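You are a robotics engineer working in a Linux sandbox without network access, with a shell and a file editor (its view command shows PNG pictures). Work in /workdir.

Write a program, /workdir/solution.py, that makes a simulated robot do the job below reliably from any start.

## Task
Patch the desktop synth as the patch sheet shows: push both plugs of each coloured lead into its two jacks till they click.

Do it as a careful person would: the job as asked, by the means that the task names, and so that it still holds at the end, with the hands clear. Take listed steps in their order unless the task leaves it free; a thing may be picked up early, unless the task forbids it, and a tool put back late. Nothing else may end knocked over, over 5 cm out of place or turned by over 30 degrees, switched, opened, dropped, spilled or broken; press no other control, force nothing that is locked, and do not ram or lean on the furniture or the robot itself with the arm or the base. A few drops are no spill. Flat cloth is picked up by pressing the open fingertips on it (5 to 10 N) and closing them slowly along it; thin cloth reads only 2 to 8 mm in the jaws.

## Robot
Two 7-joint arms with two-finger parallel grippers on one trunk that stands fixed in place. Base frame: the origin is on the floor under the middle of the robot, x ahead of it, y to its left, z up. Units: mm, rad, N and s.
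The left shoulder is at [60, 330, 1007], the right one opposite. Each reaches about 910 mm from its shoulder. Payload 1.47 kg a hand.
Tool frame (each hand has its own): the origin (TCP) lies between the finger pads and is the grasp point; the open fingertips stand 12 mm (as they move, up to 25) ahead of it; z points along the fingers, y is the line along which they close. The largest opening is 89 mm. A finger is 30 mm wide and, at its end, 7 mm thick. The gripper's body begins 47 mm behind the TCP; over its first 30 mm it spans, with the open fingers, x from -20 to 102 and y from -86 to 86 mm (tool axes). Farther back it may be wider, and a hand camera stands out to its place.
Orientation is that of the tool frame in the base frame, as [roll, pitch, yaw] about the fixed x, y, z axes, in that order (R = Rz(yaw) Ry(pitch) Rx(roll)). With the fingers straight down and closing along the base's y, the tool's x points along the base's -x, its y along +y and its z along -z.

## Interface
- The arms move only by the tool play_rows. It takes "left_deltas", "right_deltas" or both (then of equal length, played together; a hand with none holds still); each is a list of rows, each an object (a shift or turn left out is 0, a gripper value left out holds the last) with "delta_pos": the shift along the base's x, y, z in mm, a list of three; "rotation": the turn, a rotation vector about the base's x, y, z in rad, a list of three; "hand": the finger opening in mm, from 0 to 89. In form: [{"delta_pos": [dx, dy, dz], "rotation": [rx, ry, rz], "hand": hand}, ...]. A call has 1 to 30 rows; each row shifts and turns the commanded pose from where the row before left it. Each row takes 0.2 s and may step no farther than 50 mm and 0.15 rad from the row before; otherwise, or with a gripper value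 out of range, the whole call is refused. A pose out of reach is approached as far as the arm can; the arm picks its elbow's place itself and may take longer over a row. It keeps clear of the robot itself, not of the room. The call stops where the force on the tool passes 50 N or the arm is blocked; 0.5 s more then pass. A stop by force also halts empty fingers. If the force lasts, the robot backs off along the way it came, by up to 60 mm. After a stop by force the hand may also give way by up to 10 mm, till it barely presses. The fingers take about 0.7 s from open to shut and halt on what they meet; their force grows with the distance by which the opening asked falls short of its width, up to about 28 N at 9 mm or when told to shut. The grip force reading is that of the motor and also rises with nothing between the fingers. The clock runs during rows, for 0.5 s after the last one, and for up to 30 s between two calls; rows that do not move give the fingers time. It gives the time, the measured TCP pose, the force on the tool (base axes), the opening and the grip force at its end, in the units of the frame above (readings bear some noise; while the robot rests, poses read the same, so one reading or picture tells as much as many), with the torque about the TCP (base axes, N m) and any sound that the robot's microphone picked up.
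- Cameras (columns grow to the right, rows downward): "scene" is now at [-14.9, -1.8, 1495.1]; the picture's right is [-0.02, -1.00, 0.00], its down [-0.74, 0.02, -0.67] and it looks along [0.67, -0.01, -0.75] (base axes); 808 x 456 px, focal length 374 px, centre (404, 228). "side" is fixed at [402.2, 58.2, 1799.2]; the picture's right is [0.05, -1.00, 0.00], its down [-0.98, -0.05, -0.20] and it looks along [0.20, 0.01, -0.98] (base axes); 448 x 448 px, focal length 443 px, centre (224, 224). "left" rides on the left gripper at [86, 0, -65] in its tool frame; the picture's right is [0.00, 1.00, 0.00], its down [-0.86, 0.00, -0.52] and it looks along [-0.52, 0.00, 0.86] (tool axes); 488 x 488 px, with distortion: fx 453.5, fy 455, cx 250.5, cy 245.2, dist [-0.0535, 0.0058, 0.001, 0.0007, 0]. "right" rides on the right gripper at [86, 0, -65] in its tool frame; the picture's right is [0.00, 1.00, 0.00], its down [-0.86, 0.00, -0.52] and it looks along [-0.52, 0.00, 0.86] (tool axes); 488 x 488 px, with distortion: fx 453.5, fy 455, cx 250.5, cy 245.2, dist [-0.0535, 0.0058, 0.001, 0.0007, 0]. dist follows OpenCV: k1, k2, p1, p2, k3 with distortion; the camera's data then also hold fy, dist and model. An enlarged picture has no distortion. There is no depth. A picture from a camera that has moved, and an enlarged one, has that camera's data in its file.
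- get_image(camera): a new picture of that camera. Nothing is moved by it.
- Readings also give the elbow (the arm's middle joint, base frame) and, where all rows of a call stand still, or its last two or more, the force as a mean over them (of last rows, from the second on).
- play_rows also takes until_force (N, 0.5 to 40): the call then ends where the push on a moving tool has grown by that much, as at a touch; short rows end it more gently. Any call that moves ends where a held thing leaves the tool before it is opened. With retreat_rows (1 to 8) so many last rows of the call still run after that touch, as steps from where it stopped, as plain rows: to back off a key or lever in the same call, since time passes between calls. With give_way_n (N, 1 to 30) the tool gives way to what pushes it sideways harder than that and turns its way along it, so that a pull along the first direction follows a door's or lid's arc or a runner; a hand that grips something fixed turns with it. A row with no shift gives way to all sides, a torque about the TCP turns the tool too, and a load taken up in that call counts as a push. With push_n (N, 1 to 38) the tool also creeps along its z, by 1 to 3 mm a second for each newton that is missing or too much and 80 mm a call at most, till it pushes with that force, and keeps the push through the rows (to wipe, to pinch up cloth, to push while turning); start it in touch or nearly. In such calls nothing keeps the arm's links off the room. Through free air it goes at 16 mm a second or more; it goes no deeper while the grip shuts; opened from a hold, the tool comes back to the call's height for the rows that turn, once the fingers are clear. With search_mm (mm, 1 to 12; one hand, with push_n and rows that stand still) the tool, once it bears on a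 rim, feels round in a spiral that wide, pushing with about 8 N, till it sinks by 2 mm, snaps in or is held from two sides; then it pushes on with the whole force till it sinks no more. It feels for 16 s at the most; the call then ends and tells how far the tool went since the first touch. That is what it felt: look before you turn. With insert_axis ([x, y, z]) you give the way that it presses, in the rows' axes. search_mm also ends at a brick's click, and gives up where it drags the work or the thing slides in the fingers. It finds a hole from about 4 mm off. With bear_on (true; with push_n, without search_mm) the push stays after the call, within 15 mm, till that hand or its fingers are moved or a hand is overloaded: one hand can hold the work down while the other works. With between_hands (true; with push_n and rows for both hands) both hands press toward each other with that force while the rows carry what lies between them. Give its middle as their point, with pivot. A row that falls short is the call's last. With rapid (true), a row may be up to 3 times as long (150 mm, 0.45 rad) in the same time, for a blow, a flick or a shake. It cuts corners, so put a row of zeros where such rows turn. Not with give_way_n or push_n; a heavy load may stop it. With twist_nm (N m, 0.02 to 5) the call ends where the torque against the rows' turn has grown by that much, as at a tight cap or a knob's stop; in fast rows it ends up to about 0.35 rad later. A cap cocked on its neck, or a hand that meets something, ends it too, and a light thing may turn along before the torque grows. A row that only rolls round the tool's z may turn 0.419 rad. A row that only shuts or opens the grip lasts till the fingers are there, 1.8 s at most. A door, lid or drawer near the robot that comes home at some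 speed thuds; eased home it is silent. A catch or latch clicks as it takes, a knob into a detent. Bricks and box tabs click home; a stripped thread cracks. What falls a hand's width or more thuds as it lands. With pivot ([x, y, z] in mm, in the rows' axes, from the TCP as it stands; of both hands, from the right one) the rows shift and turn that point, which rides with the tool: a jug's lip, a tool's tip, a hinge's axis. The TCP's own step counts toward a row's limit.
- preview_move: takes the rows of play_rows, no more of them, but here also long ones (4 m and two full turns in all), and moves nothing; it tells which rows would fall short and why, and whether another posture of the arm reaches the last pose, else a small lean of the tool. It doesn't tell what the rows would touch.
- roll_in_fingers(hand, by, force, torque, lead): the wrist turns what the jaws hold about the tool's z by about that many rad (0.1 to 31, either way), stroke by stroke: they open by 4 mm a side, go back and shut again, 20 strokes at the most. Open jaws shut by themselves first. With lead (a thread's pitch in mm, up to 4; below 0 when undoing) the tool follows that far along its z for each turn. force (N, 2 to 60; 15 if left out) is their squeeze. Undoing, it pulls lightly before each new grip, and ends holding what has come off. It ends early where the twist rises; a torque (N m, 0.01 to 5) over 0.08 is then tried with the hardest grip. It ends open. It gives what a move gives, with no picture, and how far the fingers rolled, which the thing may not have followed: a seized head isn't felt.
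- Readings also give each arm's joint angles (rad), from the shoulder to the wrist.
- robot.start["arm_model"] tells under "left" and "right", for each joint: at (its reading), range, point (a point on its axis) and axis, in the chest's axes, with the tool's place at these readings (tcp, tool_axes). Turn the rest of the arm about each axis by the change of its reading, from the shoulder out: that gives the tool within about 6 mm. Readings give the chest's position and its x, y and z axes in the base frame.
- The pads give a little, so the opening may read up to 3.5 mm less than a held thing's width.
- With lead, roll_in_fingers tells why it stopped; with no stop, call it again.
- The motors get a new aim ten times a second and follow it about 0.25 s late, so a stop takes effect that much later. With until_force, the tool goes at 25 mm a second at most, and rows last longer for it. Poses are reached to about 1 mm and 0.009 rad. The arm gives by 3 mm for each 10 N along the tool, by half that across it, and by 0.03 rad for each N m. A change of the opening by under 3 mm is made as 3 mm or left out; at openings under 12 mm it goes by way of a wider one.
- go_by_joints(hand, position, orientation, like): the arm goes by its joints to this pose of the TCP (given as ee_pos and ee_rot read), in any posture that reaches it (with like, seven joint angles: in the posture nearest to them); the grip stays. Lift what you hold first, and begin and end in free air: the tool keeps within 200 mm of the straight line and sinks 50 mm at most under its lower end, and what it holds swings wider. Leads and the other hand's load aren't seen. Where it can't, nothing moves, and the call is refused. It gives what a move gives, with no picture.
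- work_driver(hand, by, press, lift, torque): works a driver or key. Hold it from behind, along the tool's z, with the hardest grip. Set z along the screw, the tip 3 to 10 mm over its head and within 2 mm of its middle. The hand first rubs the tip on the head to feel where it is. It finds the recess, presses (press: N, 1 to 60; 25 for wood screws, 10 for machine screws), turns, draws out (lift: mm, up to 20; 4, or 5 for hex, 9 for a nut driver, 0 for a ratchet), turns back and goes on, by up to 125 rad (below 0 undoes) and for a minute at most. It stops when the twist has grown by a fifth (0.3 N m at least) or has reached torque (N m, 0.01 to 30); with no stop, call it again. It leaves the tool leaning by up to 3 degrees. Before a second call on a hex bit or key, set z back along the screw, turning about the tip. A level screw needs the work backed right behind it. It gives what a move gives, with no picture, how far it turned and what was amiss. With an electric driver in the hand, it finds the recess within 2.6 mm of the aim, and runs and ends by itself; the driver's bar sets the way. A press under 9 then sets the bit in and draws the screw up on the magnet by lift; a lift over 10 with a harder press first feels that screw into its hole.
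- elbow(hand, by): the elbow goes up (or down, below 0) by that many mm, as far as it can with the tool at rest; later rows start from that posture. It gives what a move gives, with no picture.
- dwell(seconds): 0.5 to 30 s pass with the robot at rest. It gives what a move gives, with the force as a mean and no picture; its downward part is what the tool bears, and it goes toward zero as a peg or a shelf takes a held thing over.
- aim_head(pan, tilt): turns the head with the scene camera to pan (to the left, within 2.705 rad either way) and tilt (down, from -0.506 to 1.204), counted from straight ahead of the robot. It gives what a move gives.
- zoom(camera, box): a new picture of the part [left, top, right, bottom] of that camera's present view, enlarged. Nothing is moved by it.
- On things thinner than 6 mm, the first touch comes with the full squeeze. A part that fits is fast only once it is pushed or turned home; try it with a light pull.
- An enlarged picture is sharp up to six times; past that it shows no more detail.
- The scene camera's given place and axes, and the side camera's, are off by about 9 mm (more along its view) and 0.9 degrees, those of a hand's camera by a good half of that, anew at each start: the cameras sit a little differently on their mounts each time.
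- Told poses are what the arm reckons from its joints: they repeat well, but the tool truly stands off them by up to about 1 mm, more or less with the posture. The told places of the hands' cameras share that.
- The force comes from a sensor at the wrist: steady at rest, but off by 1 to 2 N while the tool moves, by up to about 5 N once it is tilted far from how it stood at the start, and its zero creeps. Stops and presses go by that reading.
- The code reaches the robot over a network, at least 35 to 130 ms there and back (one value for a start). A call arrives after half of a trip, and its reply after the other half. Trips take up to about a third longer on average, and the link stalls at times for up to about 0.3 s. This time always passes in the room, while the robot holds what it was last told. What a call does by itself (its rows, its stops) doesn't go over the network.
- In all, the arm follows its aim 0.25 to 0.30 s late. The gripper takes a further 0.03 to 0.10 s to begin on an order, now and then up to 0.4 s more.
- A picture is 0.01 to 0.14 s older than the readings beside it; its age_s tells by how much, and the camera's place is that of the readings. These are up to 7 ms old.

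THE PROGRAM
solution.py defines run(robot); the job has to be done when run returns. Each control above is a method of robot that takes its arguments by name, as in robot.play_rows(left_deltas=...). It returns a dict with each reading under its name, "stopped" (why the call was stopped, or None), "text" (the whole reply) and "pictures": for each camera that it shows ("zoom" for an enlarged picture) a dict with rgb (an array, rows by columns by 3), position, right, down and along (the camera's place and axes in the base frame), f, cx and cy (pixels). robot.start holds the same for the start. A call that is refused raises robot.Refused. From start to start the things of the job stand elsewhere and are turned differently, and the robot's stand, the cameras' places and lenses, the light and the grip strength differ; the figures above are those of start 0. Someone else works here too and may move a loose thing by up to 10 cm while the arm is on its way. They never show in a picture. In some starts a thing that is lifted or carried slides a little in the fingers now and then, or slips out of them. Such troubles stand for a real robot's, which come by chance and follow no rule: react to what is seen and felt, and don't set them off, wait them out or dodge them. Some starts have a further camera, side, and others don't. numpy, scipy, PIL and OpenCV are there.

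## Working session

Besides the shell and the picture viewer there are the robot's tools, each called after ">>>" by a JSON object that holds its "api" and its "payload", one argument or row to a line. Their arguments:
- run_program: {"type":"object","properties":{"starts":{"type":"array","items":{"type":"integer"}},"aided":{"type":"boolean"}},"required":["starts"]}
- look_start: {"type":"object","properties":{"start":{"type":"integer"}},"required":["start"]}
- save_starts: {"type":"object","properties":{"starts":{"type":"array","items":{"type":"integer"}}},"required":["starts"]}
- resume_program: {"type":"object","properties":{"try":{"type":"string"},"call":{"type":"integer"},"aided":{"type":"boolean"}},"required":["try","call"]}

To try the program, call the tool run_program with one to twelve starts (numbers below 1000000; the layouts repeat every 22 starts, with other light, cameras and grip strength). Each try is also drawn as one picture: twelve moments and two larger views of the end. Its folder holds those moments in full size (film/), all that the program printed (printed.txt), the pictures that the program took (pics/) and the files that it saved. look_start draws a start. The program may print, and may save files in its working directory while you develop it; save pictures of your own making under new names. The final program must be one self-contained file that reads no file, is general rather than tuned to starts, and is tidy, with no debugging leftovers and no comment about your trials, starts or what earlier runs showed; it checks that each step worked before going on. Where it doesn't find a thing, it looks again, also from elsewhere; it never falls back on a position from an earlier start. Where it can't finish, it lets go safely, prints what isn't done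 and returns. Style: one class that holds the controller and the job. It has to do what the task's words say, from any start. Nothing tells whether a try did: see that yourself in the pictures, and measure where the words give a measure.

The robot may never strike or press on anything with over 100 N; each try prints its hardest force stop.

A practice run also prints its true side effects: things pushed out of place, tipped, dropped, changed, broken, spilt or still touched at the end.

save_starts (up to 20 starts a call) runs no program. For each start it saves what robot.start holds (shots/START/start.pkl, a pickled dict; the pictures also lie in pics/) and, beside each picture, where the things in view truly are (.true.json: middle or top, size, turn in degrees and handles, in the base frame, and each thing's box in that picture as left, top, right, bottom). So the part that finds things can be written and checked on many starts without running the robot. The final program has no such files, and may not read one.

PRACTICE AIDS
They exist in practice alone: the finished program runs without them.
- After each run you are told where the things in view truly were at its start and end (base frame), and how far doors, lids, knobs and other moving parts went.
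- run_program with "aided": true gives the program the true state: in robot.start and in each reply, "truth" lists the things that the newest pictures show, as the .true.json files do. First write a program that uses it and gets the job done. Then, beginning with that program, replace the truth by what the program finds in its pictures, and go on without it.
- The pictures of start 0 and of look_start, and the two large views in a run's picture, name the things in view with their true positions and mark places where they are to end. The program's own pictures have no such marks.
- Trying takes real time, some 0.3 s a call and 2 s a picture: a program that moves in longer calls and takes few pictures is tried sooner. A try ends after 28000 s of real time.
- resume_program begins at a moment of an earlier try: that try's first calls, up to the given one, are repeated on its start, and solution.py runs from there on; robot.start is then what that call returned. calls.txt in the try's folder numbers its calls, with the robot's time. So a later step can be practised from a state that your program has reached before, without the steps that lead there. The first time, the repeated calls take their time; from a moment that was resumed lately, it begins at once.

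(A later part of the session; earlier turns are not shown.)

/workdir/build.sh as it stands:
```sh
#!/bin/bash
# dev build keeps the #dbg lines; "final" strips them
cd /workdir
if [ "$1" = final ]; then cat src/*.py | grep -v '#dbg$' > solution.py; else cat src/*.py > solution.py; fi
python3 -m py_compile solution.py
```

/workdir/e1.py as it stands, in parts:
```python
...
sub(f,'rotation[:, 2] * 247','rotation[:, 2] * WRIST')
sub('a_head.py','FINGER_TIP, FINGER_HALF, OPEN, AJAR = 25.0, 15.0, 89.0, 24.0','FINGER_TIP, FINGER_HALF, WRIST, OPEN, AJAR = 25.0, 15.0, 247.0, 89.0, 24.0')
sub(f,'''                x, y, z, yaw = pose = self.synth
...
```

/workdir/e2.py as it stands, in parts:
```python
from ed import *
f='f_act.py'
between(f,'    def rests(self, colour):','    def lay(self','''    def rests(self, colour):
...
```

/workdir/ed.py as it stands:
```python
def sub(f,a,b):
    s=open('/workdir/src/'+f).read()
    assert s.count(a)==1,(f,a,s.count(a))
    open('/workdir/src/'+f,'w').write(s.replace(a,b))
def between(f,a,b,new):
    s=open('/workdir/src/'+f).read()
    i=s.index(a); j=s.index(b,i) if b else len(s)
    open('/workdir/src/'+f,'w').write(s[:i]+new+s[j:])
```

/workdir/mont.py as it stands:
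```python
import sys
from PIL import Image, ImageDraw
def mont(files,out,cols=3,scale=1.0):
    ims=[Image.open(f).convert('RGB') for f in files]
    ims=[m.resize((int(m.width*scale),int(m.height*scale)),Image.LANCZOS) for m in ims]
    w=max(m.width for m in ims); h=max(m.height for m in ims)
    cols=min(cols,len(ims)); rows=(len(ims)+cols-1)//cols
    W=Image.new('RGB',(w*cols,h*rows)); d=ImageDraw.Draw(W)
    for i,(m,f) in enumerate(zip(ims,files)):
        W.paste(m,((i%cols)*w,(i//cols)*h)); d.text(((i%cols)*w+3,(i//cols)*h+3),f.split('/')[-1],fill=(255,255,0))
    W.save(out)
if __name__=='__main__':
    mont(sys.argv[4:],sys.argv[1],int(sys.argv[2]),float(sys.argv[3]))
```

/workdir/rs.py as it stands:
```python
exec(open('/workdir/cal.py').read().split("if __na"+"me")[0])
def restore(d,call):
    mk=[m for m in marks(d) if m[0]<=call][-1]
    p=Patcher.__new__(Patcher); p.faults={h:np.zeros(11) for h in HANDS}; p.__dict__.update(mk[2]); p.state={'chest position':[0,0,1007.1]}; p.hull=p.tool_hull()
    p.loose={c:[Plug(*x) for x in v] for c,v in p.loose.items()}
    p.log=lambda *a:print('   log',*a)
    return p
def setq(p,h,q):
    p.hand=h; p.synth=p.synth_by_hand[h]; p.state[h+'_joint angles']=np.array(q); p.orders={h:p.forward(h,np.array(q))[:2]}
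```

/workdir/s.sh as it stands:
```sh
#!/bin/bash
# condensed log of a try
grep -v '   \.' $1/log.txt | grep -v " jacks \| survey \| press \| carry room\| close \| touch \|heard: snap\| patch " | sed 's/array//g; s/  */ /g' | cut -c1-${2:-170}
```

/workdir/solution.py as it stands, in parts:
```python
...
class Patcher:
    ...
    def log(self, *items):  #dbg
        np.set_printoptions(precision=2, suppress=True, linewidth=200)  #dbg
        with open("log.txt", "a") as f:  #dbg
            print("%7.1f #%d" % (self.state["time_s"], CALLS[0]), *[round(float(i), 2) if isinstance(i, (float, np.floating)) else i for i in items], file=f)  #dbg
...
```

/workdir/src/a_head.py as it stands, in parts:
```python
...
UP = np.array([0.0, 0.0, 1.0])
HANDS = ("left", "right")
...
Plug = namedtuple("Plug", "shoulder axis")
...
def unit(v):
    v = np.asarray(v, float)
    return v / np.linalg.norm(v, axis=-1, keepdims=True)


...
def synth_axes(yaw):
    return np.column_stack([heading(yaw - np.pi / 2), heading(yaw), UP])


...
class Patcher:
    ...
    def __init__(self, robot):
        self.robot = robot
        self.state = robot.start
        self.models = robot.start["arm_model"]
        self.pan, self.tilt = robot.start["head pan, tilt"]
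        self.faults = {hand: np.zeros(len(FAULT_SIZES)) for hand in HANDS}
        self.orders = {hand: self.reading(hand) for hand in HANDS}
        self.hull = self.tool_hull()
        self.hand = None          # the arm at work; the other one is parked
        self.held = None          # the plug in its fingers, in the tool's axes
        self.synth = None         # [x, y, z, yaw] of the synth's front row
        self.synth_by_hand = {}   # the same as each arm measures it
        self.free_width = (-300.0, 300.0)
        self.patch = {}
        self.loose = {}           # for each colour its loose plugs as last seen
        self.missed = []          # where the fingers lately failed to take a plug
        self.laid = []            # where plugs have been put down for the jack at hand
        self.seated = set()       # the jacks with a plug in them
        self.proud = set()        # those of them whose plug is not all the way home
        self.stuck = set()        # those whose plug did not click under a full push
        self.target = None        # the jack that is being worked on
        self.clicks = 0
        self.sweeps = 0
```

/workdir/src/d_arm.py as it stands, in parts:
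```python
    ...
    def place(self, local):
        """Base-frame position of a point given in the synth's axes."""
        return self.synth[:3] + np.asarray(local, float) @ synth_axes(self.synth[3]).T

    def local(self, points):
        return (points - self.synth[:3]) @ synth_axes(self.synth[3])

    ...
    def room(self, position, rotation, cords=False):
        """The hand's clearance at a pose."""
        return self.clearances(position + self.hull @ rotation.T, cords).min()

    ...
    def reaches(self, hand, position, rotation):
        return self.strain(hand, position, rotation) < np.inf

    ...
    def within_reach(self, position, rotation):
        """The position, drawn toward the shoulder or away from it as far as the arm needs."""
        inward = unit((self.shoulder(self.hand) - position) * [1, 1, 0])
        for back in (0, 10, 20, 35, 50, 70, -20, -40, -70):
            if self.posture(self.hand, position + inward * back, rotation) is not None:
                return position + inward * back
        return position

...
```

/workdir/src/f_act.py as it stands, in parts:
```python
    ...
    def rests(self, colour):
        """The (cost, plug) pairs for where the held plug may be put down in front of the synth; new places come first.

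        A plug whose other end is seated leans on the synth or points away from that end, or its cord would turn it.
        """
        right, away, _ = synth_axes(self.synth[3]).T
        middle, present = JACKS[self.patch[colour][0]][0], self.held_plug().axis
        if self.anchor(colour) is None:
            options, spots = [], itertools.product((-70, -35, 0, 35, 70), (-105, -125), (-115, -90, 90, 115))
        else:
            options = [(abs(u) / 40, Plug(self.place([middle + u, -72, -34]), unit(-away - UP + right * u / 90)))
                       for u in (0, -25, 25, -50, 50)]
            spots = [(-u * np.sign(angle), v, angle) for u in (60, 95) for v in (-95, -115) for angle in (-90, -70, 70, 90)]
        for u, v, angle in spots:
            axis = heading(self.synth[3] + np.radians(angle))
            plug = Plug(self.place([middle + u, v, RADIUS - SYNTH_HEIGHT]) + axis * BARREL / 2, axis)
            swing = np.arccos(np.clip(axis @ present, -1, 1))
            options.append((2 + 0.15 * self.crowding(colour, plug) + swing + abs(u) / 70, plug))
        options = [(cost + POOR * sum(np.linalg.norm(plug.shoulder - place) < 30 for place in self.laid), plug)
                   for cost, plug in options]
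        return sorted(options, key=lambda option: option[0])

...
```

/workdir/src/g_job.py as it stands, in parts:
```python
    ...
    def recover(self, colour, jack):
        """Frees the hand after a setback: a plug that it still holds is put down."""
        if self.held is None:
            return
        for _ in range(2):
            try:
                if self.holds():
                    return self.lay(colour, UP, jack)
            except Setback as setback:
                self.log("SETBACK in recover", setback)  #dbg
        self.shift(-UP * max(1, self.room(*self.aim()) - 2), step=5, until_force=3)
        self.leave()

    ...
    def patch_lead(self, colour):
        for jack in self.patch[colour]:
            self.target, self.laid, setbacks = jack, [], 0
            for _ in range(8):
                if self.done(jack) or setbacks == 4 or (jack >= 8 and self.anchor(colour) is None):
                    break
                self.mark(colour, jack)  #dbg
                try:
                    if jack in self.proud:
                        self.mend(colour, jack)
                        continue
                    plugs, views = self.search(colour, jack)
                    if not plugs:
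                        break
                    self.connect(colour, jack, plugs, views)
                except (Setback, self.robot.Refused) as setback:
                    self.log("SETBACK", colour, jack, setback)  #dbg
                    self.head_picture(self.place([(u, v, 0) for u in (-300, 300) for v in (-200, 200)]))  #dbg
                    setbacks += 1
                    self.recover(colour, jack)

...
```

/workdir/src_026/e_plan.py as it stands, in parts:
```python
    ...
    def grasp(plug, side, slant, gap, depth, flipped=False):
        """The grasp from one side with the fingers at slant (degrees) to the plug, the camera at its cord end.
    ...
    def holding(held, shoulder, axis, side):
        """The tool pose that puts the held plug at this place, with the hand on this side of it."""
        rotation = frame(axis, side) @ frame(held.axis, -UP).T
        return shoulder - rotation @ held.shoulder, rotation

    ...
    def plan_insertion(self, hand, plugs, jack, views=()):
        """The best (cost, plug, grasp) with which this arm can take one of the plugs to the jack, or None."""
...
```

>>> {"api": "run_program", "payload": {
  "starts": [17,12,5,9,10,13],
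  "aided": true
}}

```text
start 17: the program ran to its end; ended at 820 s after 513 calls; force stops 0; side effects: none; picture: runs/027_start17/film.png
truly, at the start (base frame, mm): red patch lead middle [735.0, -327.0, 733.0]; red patch plug middle [647.0, -305.0, 737.0], turned -43.0 degrees; red patch plug middle [647.0, -349.0, 737.0], turned 71.0 degrees; orange patch lead middle [707.0, 267.0, 733.0]; orange patch plug middle [620.0, 293.0, 737.0], turned -64.0 degrees; orange patch plug middle [618.0, 249.0, 737.0], turned 24.0 degrees; yellow patch lead middle [534.0, -318.0, 733.0]; yellow patch plug middle [554.0, -229.0, 737.0], turned -151.0 degrees; yellow patch plug middle [510.0, -230.0, 737.0], turned -64.0 degrees; green patch lead middle [550.0, 213.0, 733.0]; green patch plug middle [515.0, 130.0, 737.0], turned 7.0 degrees; green patch plug middle [558.0, 123.0, 737.0], turned 156.0 degrees; blue patch lead middle [758.0, 130.0, 733.0]; blue patch plug middle [686.0, 185.0, 737.0], turned -95.0 degrees; blue patch plug middle [668.0, 144.0, 737.0], turned 33.0 degrees; purple patch lead middle [542.0, -104.0, 733.0]
truly, at the end (base frame, mm): red patch lead middle [735.0, -327.0, 733.0]; red patch plug middle [647.0, -305.0, 737.0], turned -43.0 degrees; red patch plug middle [647.0, -349.0, 737.0], turned 71.0 degrees; orange patch lead middle [707.0, 267.0, 733.0]; orange patch plug middle [620.0, 293.0, 737.0], turned -64.0 degrees; orange patch plug middle [618.0, 249.0, 737.0], turned 24.0 degrees; yellow patch lead middle [697.0, -8.0, 834.0]; yellow patch plug middle [643.0, 18.0, 793.0], turned -172.0 degrees; yellow patch plug middle [693.0, -24.0, 793.0], turned 168.0 degrees; green patch lead middle [550.0,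 213.0, 733.0]; green patch plug middle [515.0, 130.0, 737.0], turned 7.0 degrees; green patch plug middle [558.0, 123.0, 737.0], turned 156.0 degrees; blue patch lead middle [758.0, 130.0, 733.0]; blue patch plug middle [686.0, 185.0, 737.0], turned -95.0 degrees; blue patch plug middle [668.0, 144.0, 737.0], turned 33.0 degrees; purple patch lead middle [688.0, -192.0, 821.0]
purple want [  95. -115.  -51.] -70 got [  70. -100.  -50.] -97 -0.0 [np.float64(5.7), np.float64(6.0)]
purple want [  60. -115.  -51.] -90 got [  59. -113.  -50.] -104 -0.0 [np.float64(4.1), np.float64(4.1)]
purple want [  95. -115.  -51.] -90 got [  89. -108.  -51.] -105 -0.0 [None, np.float64(5.2)]
yellow want [ 60. -95. -51.] -90 got [ 51. -92. -48.] -154 -0.2 [np.float64(3.9), np.float64(2.1)]
yellow want [  95. -115.  -51.] -70 got [ 58. -96. -49.] -144 -0.13 [None, None]
yellow want [  60. -115.  -51.] -90 got [ 52. -93. -48.] -143 -0.12 [np.float64(6.4), np.float64(4.7)]
[('red', 2), ('red', 8), ('orange', 0), ('orange', 9), ('green', 5), ('green', 12), ('blue', 3), ('blue', 14), ('pink', 6), ('pink', 15)]

start 12: the program ran to its end; ended at 822 s after 529 calls; force stops 0; side effects: none; picture: runs/027_start12/film.png
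truly, at the start (base frame, mm): red patch lead middle [758.0, -318.0, 733.0]; red patch plug middle [668.0, -305.0, 737.0], turned -37.0 degrees; red patch plug middle [673.0, -349.0, 737.0], turned 77.0 degrees; orange patch lead middle [680.0, 295.0, 733.0]; orange patch plug middle [591.0, 280.0, 737.0], turned -38.0 degrees; orange patch plug middle [608.0, 240.0, 737.0], turned 49.0 degrees; yellow patch lead middle [540.0, -335.0, 733.0]; yellow patch plug middle [567.0, -248.0, 737.0], turned -154.0 degrees; yellow patch plug middle [523.0, -246.0, 737.0], turned -68.0 degrees; green patch lead middle [526.0, 165.0, 733.0]; green patch plug middle [524.0, 75.0, 737.0], turned 29.0 degrees; green patch plug middle [567.0, 85.0, 737.0], turned 177.0 degrees; blue patch lead middle [738.0, 170.0, 733.0]; blue patch plug middle [650.0, 192.0, 737.0], turned -75.0 degrees; blue patch plug middle [650.0, 148.0, 737.0], turned 75.0 degrees; purple patch lead middle [536.0, -120.0, 733.0]
truly, at the end (base frame, mm): red patch lead middle [758.0, -318.0, 733.0]; red patch plug middle [668.0, -305.0, 737.0], turned -37.0 degrees; red patch plug middle [673.0, -349.0, 737.0], turned 77.0 degrees; orange patch lead middle [680.0, 295.0, 733.0]; orange patch plug middle [591.0, 280.0, 737.0], turned -38.0 degrees; orange patch plug middle [608.0, 240.0, 737.0], turned 49.0 degrees; yellow patch lead middle [700.0, 4.0, 832.0]; yellow patch plug middle [644.0, 24.0, 793.0], turned -161.0 degrees; yellow patch plug middle [697.0, -13.0, 793.0], turned -179.0 degrees; green patch lead middle [526.0, 165.0, 733.0]; green patch plug middle [524.0, 75.0, 737.0], turned 29.0 degrees; green patch plug middle [567.0, 85.0, 737.0], turned 177.0 degrees; blue patch lead middle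 [738.0, 170.0, 733.0]; blue patch plug middle [650.0, 192.0, 737.0], turned -75.0 degrees; blue patch plug middle [650.0, 148.0, 737.0], turned 75.0 degrees; purple patch lead middle [715.0, -185.0, 828.0]
purple want [ -60. -115.  -51.] 90 got [ -49. -109.  -48.] 152 -0.15 [None, None]
purple want [ -60. -115.  -51.] 90 got [ -54. -107.  -49.] 141 -0.14 [None, np.float64(4.3)]
purple want [-95. -95. -51.] 70 got [-86. -93. -49.] 115 -0.15 [None, np.float64(2.3)]
yellow want [ 95. -95. -51.] -90 got [100. -76. -33.] -130 -0.53 [np.float64(0.3), np.float64(0.3)]
yellow want [  60. -115.  -51.] -70 got [ 35. -96. -49.] -156 -0.14 [None, None]
yellow want [  60. -115.  -51.] -90 got [ 48. -93. -49.] -145 -0.12 [None, None]
[('red', 2), ('red', 8), ('orange', 0), ('orange', 9), ('green', 5), ('green', 12), ('blue', 3), ('blue', 14), ('pink', 6), ('pink', 15)]

start 5: the program ran to its end; ended at 1221 s after 749 calls; force stops 0; side effects: none; picture: runs/027_start5/film.png
truly, at the start (base frame, mm): red patch lead middle [769.0, -238.0, 733.0]; red patch plug middle [683.0, -208.0, 737.0], turned -48.0 degrees; red patch plug middle [679.0, -251.0, 737.0], turned 65.0 degrees; orange patch lead middle [646.0, 381.0, 733.0]; orange patch plug middle [557.0, 395.0, 737.0], turned -57.0 degrees; orange patch plug middle [560.0, 352.0, 737.0], turned 30.0 degrees; yellow patch lead middle [537.0, -229.0, 733.0]; yellow patch plug middle [556.0, -140.0, 737.0], turned -150.0 degrees; yellow patch plug middle [512.0, -141.0, 737.0], turned -63.0 degrees; green patch lead middle [524.0, 247.0, 733.0]; green patch plug middle [524.0, 156.0, 737.0], turned 30.0 degrees; green patch plug middle [567.0, 167.0, 737.0], turned 179.0 degrees; blue patch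 lead middle [712.0, 273.0, 733.0]; blue patch plug middle [629.0, 311.0, 737.0], turned -83.0 degrees; blue patch plug middle [622.0, 267.0, 737.0], turned 63.0 degrees; purple patch lead middle [573.0, -39.0, 733.0]
truly, at the end (base frame, mm): red patch lead middle [769.0, -238.0, 733.0]; red patch plug middle [683.0, -208.0, 737.0], turned -48.0 degrees; red patch plug middle [679.0, -251.0, 737.0], turned 65.0 degrees; orange patch lead middle [646.0, 381.0, 733.0]; orange patch plug middle [557.0, 395.0, 737.0], turned -57.0 degrees; orange patch plug middle [560.0, 352.0, 737.0], turned 30.0 degrees; yellow patch lead middle [693.0, 89.0, 821.0]; yellow patch plug middle [649.0, 122.0, 793.0], turned -158.0 degrees; yellow patch plug middle [701.0, 83.0, 796.0], turned -180.0 degrees; green patch lead middle [524.0, 247.0, 733.0]; green patch plug middle [524.0, 156.0, 737.0], turned 30.0 degrees; green patch plug middle [567.0, 167.0, 737.0], turned 179.0 degrees; blue patch lead middle [712.0, 273.0, 733.0]; blue patch plug middle [629.0, 311.0, 737.0], turned -83.0 degrees; blue patch plug middle [622.0, 267.0, 737.0], turned 63.0 degrees; purple patch lead middle [708.0, -85.0, 822.0]
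purple want [ -60. -115.  -51.] 90 got [ -47. -106.  -49.] 155 -0.14 [None, None]
purple want [-95. -95. -51.] 90 got [-94. -94. -49.] 111 -0.18 [np.float64(1.7), np.float64(2.1)]
purple want [-95. -95. -51.] 70 got [-78. -93. -50.] 132 -0.0 [None, None]
yellow want [  95. -115.  -51.] -90 got [ 48. -82. -30.] -162 -0.6 [np.float64(0.0), np.float64(0.0)]
yellow want [  60. -115.  -51.] -70 got [  37. -102.  -49.] -154 -0.11 [None, None]
yellow want [  60. -115.  -51.] -90 got [ 44. -98. -50.] -147 -0.0 [None, None]
[('red', 2), ('red', 8), ('orange', 0), ('orange', 9), ('green', 5), ('green', 12), ('blue', 3), ('blue', 14), ('pink', 6), ('pink', 15)]

start 9: the program ran to its end; ended at 898 s after 577 calls; force stops 0; side effects: none; picture: runs/027_start9/film.png
truly, at the start (base frame, mm): red patch lead middle [825.0, 279.0, 733.0]; red patch plug middle [748.0, 231.0, 737.0], turned 3.0 degrees; red patch plug middle [779.0, 200.0, 737.0], turned 117.0 degrees; orange patch lead middle [389.0, 717.0, 733.0]; orange patch plug middle [315.0, 660.0, 737.0], turned -30.0 degrees; orange patch plug middle [356.0, 634.0, 737.0], turned 131.0 degrees; yellow patch lead middle [634.0, 118.0, 733.0]; yellow patch plug middle [585.0, 195.0, 737.0], turned -105.0 degrees; yellow patch plug middle [555.0, 163.0, 737.0], turned -18.0 degrees; green patch lead middle [293.0, 505.0, 733.0]; green patch plug middle [323.0, 419.0, 737.0], turned 49.0 degrees; green patch plug middle [360.0, 443.0, 737.0], turned -162.0 degrees; blue patch lead middle [463.0, 673.0, 733.0]; blue patch plug middle [407.0, 605.0, 737.0], turned 144.0 degrees; blue patch plug middle [436.0, 586.0, 737.0], turned -12.0 degrees; purple patch lead middle [516.0, 253.0, 733.0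]
truly, at the end (base frame, mm): red patch lead middle [825.0, 279.0, 733.0]; red patch plug middle [748.0, 231.0, 737.0], turned 3.0 degrees; red patch plug middle [779.0, 200.0, 737.0], turned 117.0 degrees; orange patch lead middle [389.0, 717.0, 733.0]; orange patch plug middle [315.0, 660.0, 737.0], turned -30.0 degrees; orange patch plug middle [356.0, 634.0, 737.0], turned 131.0 degrees; yellow patch lead middle [525.0, 458.0, 822.0]; yellow patch plug middle [475.0, 435.0, 793.0], turned -94.0 degrees; yellow patch plug middle [540.0, 444.0, 793.0], turned -114.0 degrees; green patch lead middle [286.0, 492.0, 733.0]; green patch plug middle [310.0, 399.0, 737.0], turned 47.0 degrees; green patch plug middle [368.0, 448.0, 737.0], turned 56.0 degrees; blue patch lead middle [463.0, 673.0, 733.0]; blue patch plug middle [407.0, 605.0, 737.0], turned 144.0 degrees; blue patch plug middle [436.0, 586.0, 737.0], turned -12.0 degrees; purple patch lead middle [671.0, 325.0, 847.0]
yellow want [-60. -95. -51.] 90 got [-39. -73. -46.] 115 -0.24 [np.float64(2.9), None]
yellow want [-95. -95. -51.] 90 got [-49. -75. -49.] 112 -0.17 [np.float64(5.3), None]
yellow want [ -95. -115.  -51.] 90 got [-40. -68. -49.] 108 -0.12 [None, None]
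setback purple the plug slipped out of the fingers
[('red', 2), ('red', 8), ('orange', 0), ('orange', 9), ('green', 5), ('green', 12), ('blue', 3), ('blue', 14), ('pink', 6), ('pink', 15)]

start 10: the program ran to its end; ended at 837 s after 523 calls; force stops 0; side effects: none; picture: runs/027_start10/film.png
truly, at the start (base frame, mm): red patch lead middle [727.0, -429.0, 733.0]; red patch plug middle [638.0, -412.0, 737.0], turned -40.0 degrees; red patch plug middle [640.0, -456.0, 737.0], turned 74.0 degrees; orange patch lead middle [716.0, 176.0, 733.0]; orange patch plug middle [626.0, 188.0, 737.0], turned -55.0 degrees; orange patch plug middle [631.0, 144.0, 737.0], turned 32.0 degrees; yellow patch lead middle [564.0, -467.0, 733.0]; yellow patch plug middle [570.0, -376.0, 737.0], turned -141.0 degrees; yellow patch plug middle [527.0, -384.0, 737.0], turned -55.0 degrees; green patch lead middle [553.0, 65.0, 733.0]; green patch plug middle [525.0, -21.0, 737.0], turned 12.0 degrees; green patch plug middle [569.0, -24.0, 737.0], turned 161.0 degrees; blue patch lead middle [726.0, 81.0, 733.0]; blue patch plug middle [635.0, 85.0, 737.0], turned -61.0 degrees; blue patch plug middle [644.0, 42.0, 737.0], turned 85.0 degrees; purple patch lead middle [589.0, -262.0, 733.0]
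truly, at the end (base frame, mm): red patch lead middle [727.0, -429.0, 733.0]; red patch plug middle [638.0, -412.0, 737.0], turned -40.0 degrees; red patch plug middle [640.0, -456.0, 737.0], turned 74.0 degrees; orange patch lead middle [716.0, 176.0, 733.0]; orange patch plug middle [626.0, 188.0, 737.0], turned -55.0 degrees; orange patch plug middle [631.0, 144.0, 737.0], turned 32.0 degrees; yellow patch lead middle [723.0, -111.0, 827.0]; yellow patch plug middle [673.0, -85.0, 793.0], turned -168.0 degrees; yellow patch plug middle [725.0, -125.0, 793.0], turned -165.0 degrees; green patch lead middle [553.0, 65.0, 733.0]; green patch plug middle [525.0, -21.0, 737.0], turned 12.0 degrees; green patch plug middle [569.0, -24.0, 737.0], turned 161.0 degrees; blue patch lead middle [726.0, 81.0, 733.0]; blue patch plug middle [635.0, 85.0, 737.0], turned -61.0 degrees; blue patch plug middle [644.0, 42.0, 737.0], turned 85.0 degrees; purple patch lead middle [732.0, -293.0, 828.0]
purple want [ -95. -115.  -51.] 90 got [ -74. -112.  -46.] 148 -0.22 [None, np.float64(2.5)]
purple want [-60. -95. -51.] 70 got [-57. -95. -49.] 138 -0.14 [None, np.float64(4.5)]
purple want [ -60. -115.  -51.] 90 got [-52. -96. -49.] 138 -0.14 [None, np.float64(2.0)]
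yellow want [ 95. -95. -51.] -90 got [ 97. -79. -33.] -134 -0.52 [np.float64(0.3), np.float64(0.2)]
yellow want [  60. -115.  -51.] -70 got [  35. -101.  -49.] -155 -0.14 [np.float64(6.0), np.float64(4.7)]
yellow want [ 60. -95. -51.] -70 got [ 54. -94. -50.] -140 -0.0 [None, None]
[('red', 2), ('red', 8), ('orange', 0), ('orange', 9), ('green', 5), ('green', 12), ('blue', 3), ('blue', 14), ('pink', 6), ('pink', 15)]

start 13: the program ran to its end; ended at 876 s after 540 calls; force stops 0; side effects: none; picture: runs/027_start13/film.png
truly, at the start (base frame, mm): red patch lead middle [787.0, -242.0, 733.0]; red patch plug middle [702.0, -209.0, 737.0], turned -50.0 degrees; red patch plug middle [697.0, -253.0, 737.0], turned 63.0 degrees; orange patch lead middle [785.0, 368.0, 733.0]; orange patch plug middle [694.0, 374.0, 737.0], turned -51.0 degrees; orange patch plug middle [702.0, 331.0, 737.0], turned 36.0 degrees; yellow patch lead middle [569.0, -295.0, 733.0]; yellow patch plug middle [578.0, -205.0, 737.0], turned -144.0 degrees; yellow patch plug middle [535.0, -211.0, 737.0], turned -57.0 degrees; green patch lead middle [523.0, 292.0, 733.0]; green patch plug middle [522.0, 202.0, 737.0], turned 29.0 degrees; green patch plug middle [565.0, 212.0, 737.0], turned 178.0 degrees; blue patch lead middle [738.0, 270.0, 733.0]; blue patch plug middle [650.0, 292.0, 737.0], turned -75.0 degrees; blue patch plug middle [650.0, 248.0, 737.0], turned 75.0 degrees; purple patch lead middle [509.0, 25.0, 733.0]
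truly, at the end (base frame, mm): red patch lead middle [787.0, -242.0, 733.0]; red patch plug middle [702.0, -209.0, 737.0], turned -50.0 degrees; red patch plug middle [697.0, -253.0, 737.0], turned 63.0 degrees; orange patch lead middle [785.0, 368.0, 733.0]; orange patch plug middle [694.0, 374.0, 737.0], turned -51.0 degrees; orange patch plug middle [702.0, 331.0, 737.0], turned 36.0 degrees; yellow patch lead middle [569.0, -295.0, 733.0]; yellow patch plug middle [578.0, -205.0, 737.0], turned -144.0 degrees; yellow patch plug middle [535.0, -211.0, 737.0], turned -57.0 degrees; green patch lead middle [704.0, -8.0, 831.0]; green patch plug middle [701.0, 8.0, 793.0], turned 163.0 degrees; green patch plug middle [651.0, -35.0, 793.0], turned 161.0 degrees; blue patch lead middle [738.0, 270.0, 733.0]; blue patch plug middle [650.0, 292.0, 737.0], turned -75.0 degrees; blue patch plug middle [650.0, 248.0, 737.0], turned 75.0 degrees; purple patch lead middle [701.0, -79.0, 825.0]
purple want [ -95. -115.  -51.] 90 got [ -76. -114.  -43.] 144 -0.27 [np.float64(0.5), np.float64(0.5)]
purple want [-60. -95. -51.] 70 got [-61. -96. -47.] 127 -0.21 [np.float64(0.6), np.float64(0.9)]
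purple want [ -60. -115.  -51.] 90 got [ -53. -103.  -49.] 135 -0.0 [None, None]
green want [ -60. -115.  -51.] 70 got [ -53. -115.  -50.] 151 -0.0 [None, None]
green want [ -95. -115.  -51.] 90 got [ -69. -113.  -50.] 143 0.0 [None, None]
green want [ -60. -115.  -51.] 90 got [ -48. -111.  -50.] 146 0.0 [None, None]
[('red', 2), ('red', 8), ('orange', 0), ('orange', 9), ('yellow', 1), ('yellow', 10), ('blue', 3), ('blue', 14), ('pink', 6), ('pink', 15)]
```

```bash
cd /workdir; ./build.sh; for d in runs/027*; do echo $d $(grep " follow " $d/log.txt | sed 's/.*\] \[//; s/\]//' | awk '{m=sqrt($1*$1+$2*$2+$4*$4); if(m>x)x=m} END{print x}') $(grep -c SETBACK $d/log.txt); done; for d in runs/01*_start* runs/02[146]*; do [ -f $d/log.txt ] && grep " lay at \| plan \|SETBACK" $d/log.txt | grep -A1 "lay at.*-72\. " | sed 's/  */ /g' | cut -c1-110 | sed "s#^#${d#runs/} #"; done | grep -v -- "--$" | head -40; ./s.sh runs/027_start5 140 | grep "SETB\|mend\|====" | tail -22;  ./s.sh runs/027_start9 140 | grep -B8 -A3 "purple 7" | tail -5
```

```text
runs/027_start10 0.439773 0
runs/027_start12 0.40939 0
runs/027_start13 0.261534 0
runs/027_start17 0.510098 0
runs/027_start5 0.386782 3
runs/027_start9 0.272764 0
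013_start3  722.9 #485 lay at [-105. -72. -34.] [-0.71 -0.02 -0.71]
013_start3  755.4 #499 plan left direct 1.81 [-349. 17.73 -50.45] [ 0.11 -0.05 0.99] [-8.13 -0. 26.73] 72.0 19.0 False
013_start9  975.2 #749 lay at [105. -72. -34.] [-0.48 -0.52 -0.71]
013_start9  1005.2 #762 plan left direct 2.03 [117.16 -68.25 -37.81] [-0.65 -0.34 0.68] [-4.45 0. 33.15] 42.0 24.0 False
013_start9  1676.1 #1239 lay at [-21. -72. -34.] [-0.48 -0.52 -0.71]
013_start9  1708.1 #1252 plan left direct 6.88 [-30.5 -51.24 -38.66] [-0.48 -0.84 0.26] [ 0.6 -0. 30.98] 42.0 24.0 False
021_start14  951.3 #588 lay at [105. -72. -34.] [-0.71 0.01 -0.71]
021_start14  981.4 #599 plan right direct 2.08 [100.08 -57.89 -38.9 ] [-0.86 -0.18 0.48] [-2.74 -0. 34.69] 42.0 24.0 False
021_start3  1536.9 #1006 lay at [105. -72. -34.] [-0.71 -0.02 -0.71]
021_start3  1564.9 #1019 plan right direct 1.81 [ 81.21 -57.88 -36.01] [-0.85 -0.24 0.46] [-1.11 0. 29.44] 42.0 24.0 Fals
021_start4  445.4 #308 lay at [147. -72. -34.] [-0.71 0.02 -0.71]
021_start4  482.4 #321 plan left direct 4.75 [-133.36 -147.33 -45.06] [0.09 0.3 0.95] [-7.66 -0. 28.16] 72.0 24.0 True
021_start4  1742.1 #1103 lay at [147. -72. -34.] [-0.71 0.02 -0.71]
021_start4  1744.3 #1104 SETBACK in recover the lead caught on something
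021_start4  1744.3 #1104 lay at [147. -72. -34.] [-0.71 0.02 -0.71]
021_start4  1746.1 #1105 SETBACK in recover the lead caught on something
021_start5  734.8 #449 lay at [105. -72. -34.] [-0.71 -0.04 -0.71]
021_start5  763.2 #461 plan right direct 1.73 [ 88.34 -60.89 -37.21] [-0.8 -0.39 0.46] [-7.62 0. 32.23] 50.0 24.0 False
021_start5  1414.0 #915 lay at [-21. -72. -34.] [-0.71 -0.04 -0.71]
021_start5  1445.9 #926 plan left direct 5.69 [-30.27 -51.9 -37.76] [-0.94 -0.23 0.25] [-1.85 0. 35.49] 42.0 24.0 False
021_start8  1438.7 #920 lay at [105. -72. -34.] [-0.71 0.05 -0.71]
021_start8  1469.7 #933 plan right direct 0.89 [ 86.43 -65.63 -35.16] [-0.75 -0.2 0.63] [-14.36 -0. 33.33] 57.0 24.0 Fals
024_start12  795.8 #523 lay at [105. -72. -34.] [-0.7 -0.07 -0.71]
024_start12  831.1 #542 plan right direct 1.73 [ 83.67 -60.63 -36.34] [-0.79 -0.4 0.46] [-7.62 -0. 32.23] 50.0 24.0 False
024_start13  1549.6 #974 lay at [105. -72. -34.] [-0.71 -0.01 -0.71]
024_start13  1583.5 #992 plan right direct 1.05 [ 91.22 -63.77 -36.28] [-0.75 -0.16 0.64] [-4.45 0. 33.15] 42.0 24.0 False
024_start15  905.7 #598 lay at [-63. -72. -34.] [-0.71 -0.02 -0.71]
024_start15  942.2 #615 plan right direct 1.02 [-74.71 -63.36 -37.32] [-0.76 0.13 0.63] [-7.62 -0. 32.23] 50.0 24.0 False
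024_start16  1800.8 #1132 lay at [105. -72. -34.] [-0.71 0. -0.71]
024_start16  1836.8 #1149 plan right direct 0.6 [109.6 -66.11 -36.91] [-0.69 0.01 0.72] [-11.45 0. 35.45] 50.0 24.0 False
024_start17  1235.6 #791 lay at [105. -72. -34.] [-0.71 -0. -0.71]
024_start17  1271.0 #808 plan right direct 1.55 [121.38 -62.14 -36.86] [-0.77 -0.07 0.64] [-2.74 0. 34.69] 42.0 24.0 False
024_start19  1003.4 #647 lay at [105. -72. -34.] [-0.71 -0.01 -0.71]
024_start19  1038.7 #665 plan right direct 1.36 [ 85.09 -60.59 -35.68] [-0.79 -0.03 0.61] [-1.11 0. 29.44] 42.0 24.0 False
024_start20  1828.8 #1156 lay at [105. -72. -34.] [-0.71 0.01 -0.71]
024_start20  1836.3 #1157 SETBACK in recover the lead caught on something
024_start20  1836.3 #1157 lay at [105. -72. -34.] [-0.71 0.01 -0.71]
024_start20  1840.5 #1158 SETBACK in recover the lead caught on something
024_start26  1276.3 #816 lay at [105. -72. -34.] [-0.71 0.02 -0.71]
024_start26  1309.4 #834 plan right direct 1.37 [ 80.37 -58.81 -36.94] [-0.86 -0.21 0.46] [-4.45 -0. 33.15] 42.0 24.0 Fals
 192.0 #132 ==== purple 13
 242.8 #157 ==== purple 13
 289.3 #183 ==== purple 13
 336.4 #208 ==== purple 13
 357.8 #221 ==== purple 13
 401.1 #245 ==== purple 13
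 446.2 #270 ==== purple 13
 495.4 #296 ==== purple 13
 525.5 #317 SETBACK purple 13 the fingers met something on their way
 525.5 #319 ==== purple 13
 555.1 #340 SETBACK purple 13 the fingers met something on their way
 555.1 #342 ==== purple 13
 661.0 #402 ==== yellow 1
 763.3 #466 ==== yellow 10
 818.2 #494 ==== yellow 10
 866.6 #519 ==== yellow 10
 913.0 #544 ==== yellow 10
 930.7 #557 ==== yellow 10
 976.4 #582 ==== yellow 10
 1096.8 #659 SETBACK yellow 10 the plug did not click
 1096.8 #661 ==== yellow 10
 1118.0 #675 mend 0.85 [ 0.18 -0.08 2.53] True
 519.9 #342 hover [7] [ 0.09 -0.12 0. ]
 528.5 #347 ==== purple 7
 528.5 #347 detour 46.82 2
 535.2 #352 sight 0.83 0.83
 535.2 #352 follow [0, 2, 3, 4, 5, 6, 7, 11, 12, 13] [0. 0.08 0. 0.01]
```

```bash
cd /workdir && cat > t39.py <<'E'
exec(open('/workdir/rs.py').read())
p=restore('runs/026_start39',1050); p.hand='right'; p.synth=p.synth_by_hand['right']; p.laid=[]
print(p.synth)
right,away,_=synth_axes(p.synth[3]).T
pl0=Plug(p.place([1.2,-126.5,-50.5]),unit([-0.82,-0.58,0]))
for slant,gap in ((90,4),(90,-1),(90,-8),(102,4),(102,-1),(115,4),(115,-1),(130,4)):
    held=p.grasp(pl0,UP,slant,gap,6.7).held; out=[]
    for u in (0,-25,25,-50,50):
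        plug=Plug(p.place([-21+u,-72,-34]),unit(-away-UP+right*u/90))
        pos,rot=p.holding(held,plug.shoulder,plug.axis,UP)
        pos=pos+UP*max(0,p.table+1-(pos+p.hull@rot.T)[:,2].min()); sh=pos+rot@held.shoulder
        st=p.place([p.local(sh)[0],-100,35])
        out.append((round(p.room(pos+UP*6,rot)),int(p.reaches('right',pos,rot)),int(p.reaches('right',p.within_reach(pos+st-sh,rot),rot)),int(any(p.plan_insertion(h,[plug],14) for h in HANDS)) if slant==90 and gap==4 else '-'))
    print(slant,gap,out)
E
python3 t39.py
```

```text
[625.99 -86.34 788.3    0.11]
90 4 [(6, 0, 1, 1), (2, 1, 1, 1), (2, 1, 1, 1), (0, 1, 1, 1), (0, 1, 1, 1)]
90 -1 [(10, 0, 1, '-'), (5, 1, 1, '-'), (5, 1, 1, '-'), (3, 1, 1, '-'), (3, 1, 1, '-')]
90 -8 [(15, 0, 1, '-'), (10, 1, 1, '-'), (10, 1, 1, '-'), (7, 1, 1, '-'), (7, 1, 1, '-')]
102 4 [(11, 1, 0, '-'), (6, 1, 1, '-'), (6, 1, 1, '-'), (4, 1, 1, '-'), (4, 1, 1, '-')]
102 -1 [(15, 1, 0, '-'), (10, 1, 1, '-'), (10, 1, 1, '-'), (7, 1, 1, '-'), (7, 1, 1, '-')]
115 4 [(17, 1, 1, '-'), (12, 0, 1, '-'), (12, 1, 1, '-'), (9, 1, 1, '-'), (9, 1, 1, '-')]
115 -1 [(21, 1, 1, '-'), (16, 0, 0, '-'), (16, 0, 1, '-'), (12, 1, 1, '-'), (12, 1, 1, '-')]
130 4 [(17, 0, 1, '-'), (19, 0, 1, '-'), (19, 0, 1, '-'), (15, 0, 1, '-'), (15, 0, 1, '-')]
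```

```bash
cd /workdir && cat > e3.py <<'E'
from ed import *
f='f_act.py'
sub(f,'''            options = [(abs(u) / 40, Plug(self.place([middle + u, -72, -34]), unit(-away - UP + right * u / 90)))
                       for u in (0, -25, 25, -50, 50)]
            spots = [(-u * np.sign(angle), v, angle) for u in (60, 95) for v in (-95, -115) for angle in (-90, -70, 70, 90)]
''','''            options = [(abs(u) / 40 + out / 6, Plug(self.place([middle + u, -72 - out, -34]), unit(right * u / 90 - away - UP)))
                       for u in (0, -25, 25, -50, 50) for out in (0, 5)]
            spots = [(-u * np.sign(angle), v, angle) for u, v in ((95, -95), (115, -85), (95, -115)) for angle in (-90, 90)]
''')
sub(f,'place) < 30 for place in self.laid','place) < 18 for place in self.laid')
E
python3 e3.py; ./build.sh; ls runs/026_start32/pics/*zoom.png | sed -n '1,40p' | tr '\n' ' '; ls runs/026_start27/pics/*zoom.png | tr '\n' ' '
```

```text
runs/026_start32/pics/007_zoom.png runs/026_start32/pics/009_zoom.png runs/026_start32/pics/085_zoom.png runs/026_start32/pics/1158_zoom.png runs/026_start32/pics/932_zoom.png runs/026_start32/pics/994_zoom.png runs/026_start27/pics/007_zoom.png runs/026_start27/pics/009_zoom.png runs/026_start27/pics/083_zoom.png runs/026_start27/pics/1347_zoom.png runs/026_start27/pics/967_zoom.png runs/026_start27/pics/986_zoom.png 
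```

```bash
cd /workdir && python3 mont.py v/a.png 1 1.6 runs/026_start32/pics/932_zoom.png; ./s.sh runs/026_start32 150 | grep "====" | awk '{printf "%s %s %s; ", $1,$4,$5}'
```

```text
93.7 purple 7; 200.0 purple 13; 297.1 yellow 1; 392.6 yellow 10; 491.6 green 5; 588.1 green 12; 692.7 red 2; 792.0 red 8; 894.6 blue 3; 1006.0 blue 14; 1114.4 orange 0; 1218.8 orange 9; 1356.0 pink 6; 1428.8 pink 6; 1544.3 pink 15; 1666.9 inspection 0; 
```

View /workdir/v/a.png

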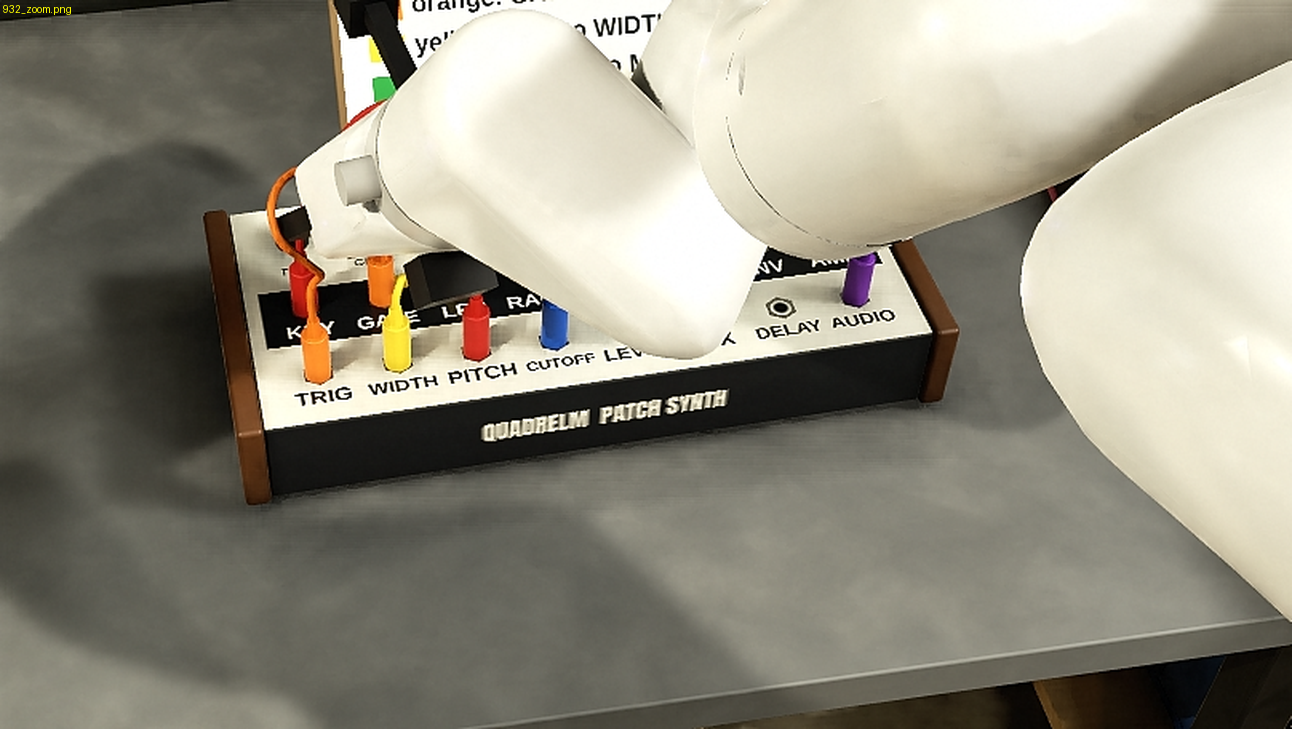

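```bash
cd /workdir && cat > e4.py <<'E'
from ed import *
sub('a_head.py','''        self.state = robot.start
''','''        self.mishaps = (Setback, robot.Refused, ValueError)
        self.state = robot.start
''')
s=open('/workdir/src/g_job.py').read().replace('except (Setback, self.robot.Refused) as','except self.mishaps as').replace('            except Setback as setback:\n                self.log("SETBACK in recover", setback)  #dbg\n','            except self.mishaps as setback:\n                print(f"The {colour} plug is not put down: {setback}.")\n')
s=s.replace('''                    self.log("SETBACK", colour, jack, setback)  #dbg
''','''                    print(f"Setback with the {colour} lead: {setback}.")
                    self.log("SETBACK", colour, jack, setback)  #dbg
''')
open('/workdir/src/g_job.py','w').write(s)
E
python3 e4.py; ./build.sh final; wc -l solution.py; awk 'length>130{print FILENAME": "FNR": "length}' solution.py | wc -l; awk 'length>132{print FNR": "$0}' solution.py; python3 -m pyflakes solution.py 2>&1 | head; grep -n "self.log\|self.mark\|self.trace\|dbg\|open(" solution.py; python3 - <<'E'
import ast,re
s=open('/workdir/solution.py').read(); t=ast.parse(s)
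names=[n.name for n in ast.walk(t) if isinstance(n,ast.FunctionDef)]
print('unused defs',[n for n in names if len(re.findall(r'\b'+n+r'\b',s))<2])
for n in t.body:
    if isinstance(n,ast.Assign):
        for x in ast.walk(n.targets[0]):
            if isinstance(x,ast.Name) and len(re.findall(r'\b'+x.id+r'\b',s))<2: print('unused const',x.id)
for f in ast.walk(t):
    if isinstance(f,ast.FunctionDef):
        st={x.id for x in ast.walk(f) if isinstance(x,ast.Name) and isinstance(x.ctx,ast.Store)}|{a.arg for a in f.args.args}
        ld={x.id for x in ast.walk(f) if isinstance(x,ast.Name) and isinstance(x.ctx,ast.Load)}
        if st-ld-{'_','self'}: print(f.name,st-ld-{'_','self'})
        if st and 'self' in st and 'self' not in ld: print('static?',f.name)
E
tail -12 solution.py
```

```text
1811 solution.py
4
1088:         for roll in np.radians([0, -7, 7] if level else [0, -15, 15, -30, 30, -50, 50, -70, 70, -90, 90, -120, 120, -150, 150, 180]):
1501:             if self.room(grasp.position - drop, grasp.rotation) > 1 and self.reaches(self.hand, grasp.position - drop, grasp.rotation):
python3.13: No module named pyflakes
unused defs ['__init__']
take {'score'}
insert {'colour'}
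            print(f"The arm is not parked: {setback}.")
        missing = [f"{colour} ({'front' if jack < 8 else 'back'} row)" for colour, jack in self.missing()]
        if not self.patch:
            print("Nothing is patched.")
        elif missing:
            print("Not plugged in: " + ", ".join(missing) + ".")
        else:
            print("All leads are patched." if inspected else "All plugs have clicked, but they could not be inspected.")


def run(robot):
    Patcher(robot).run()
```

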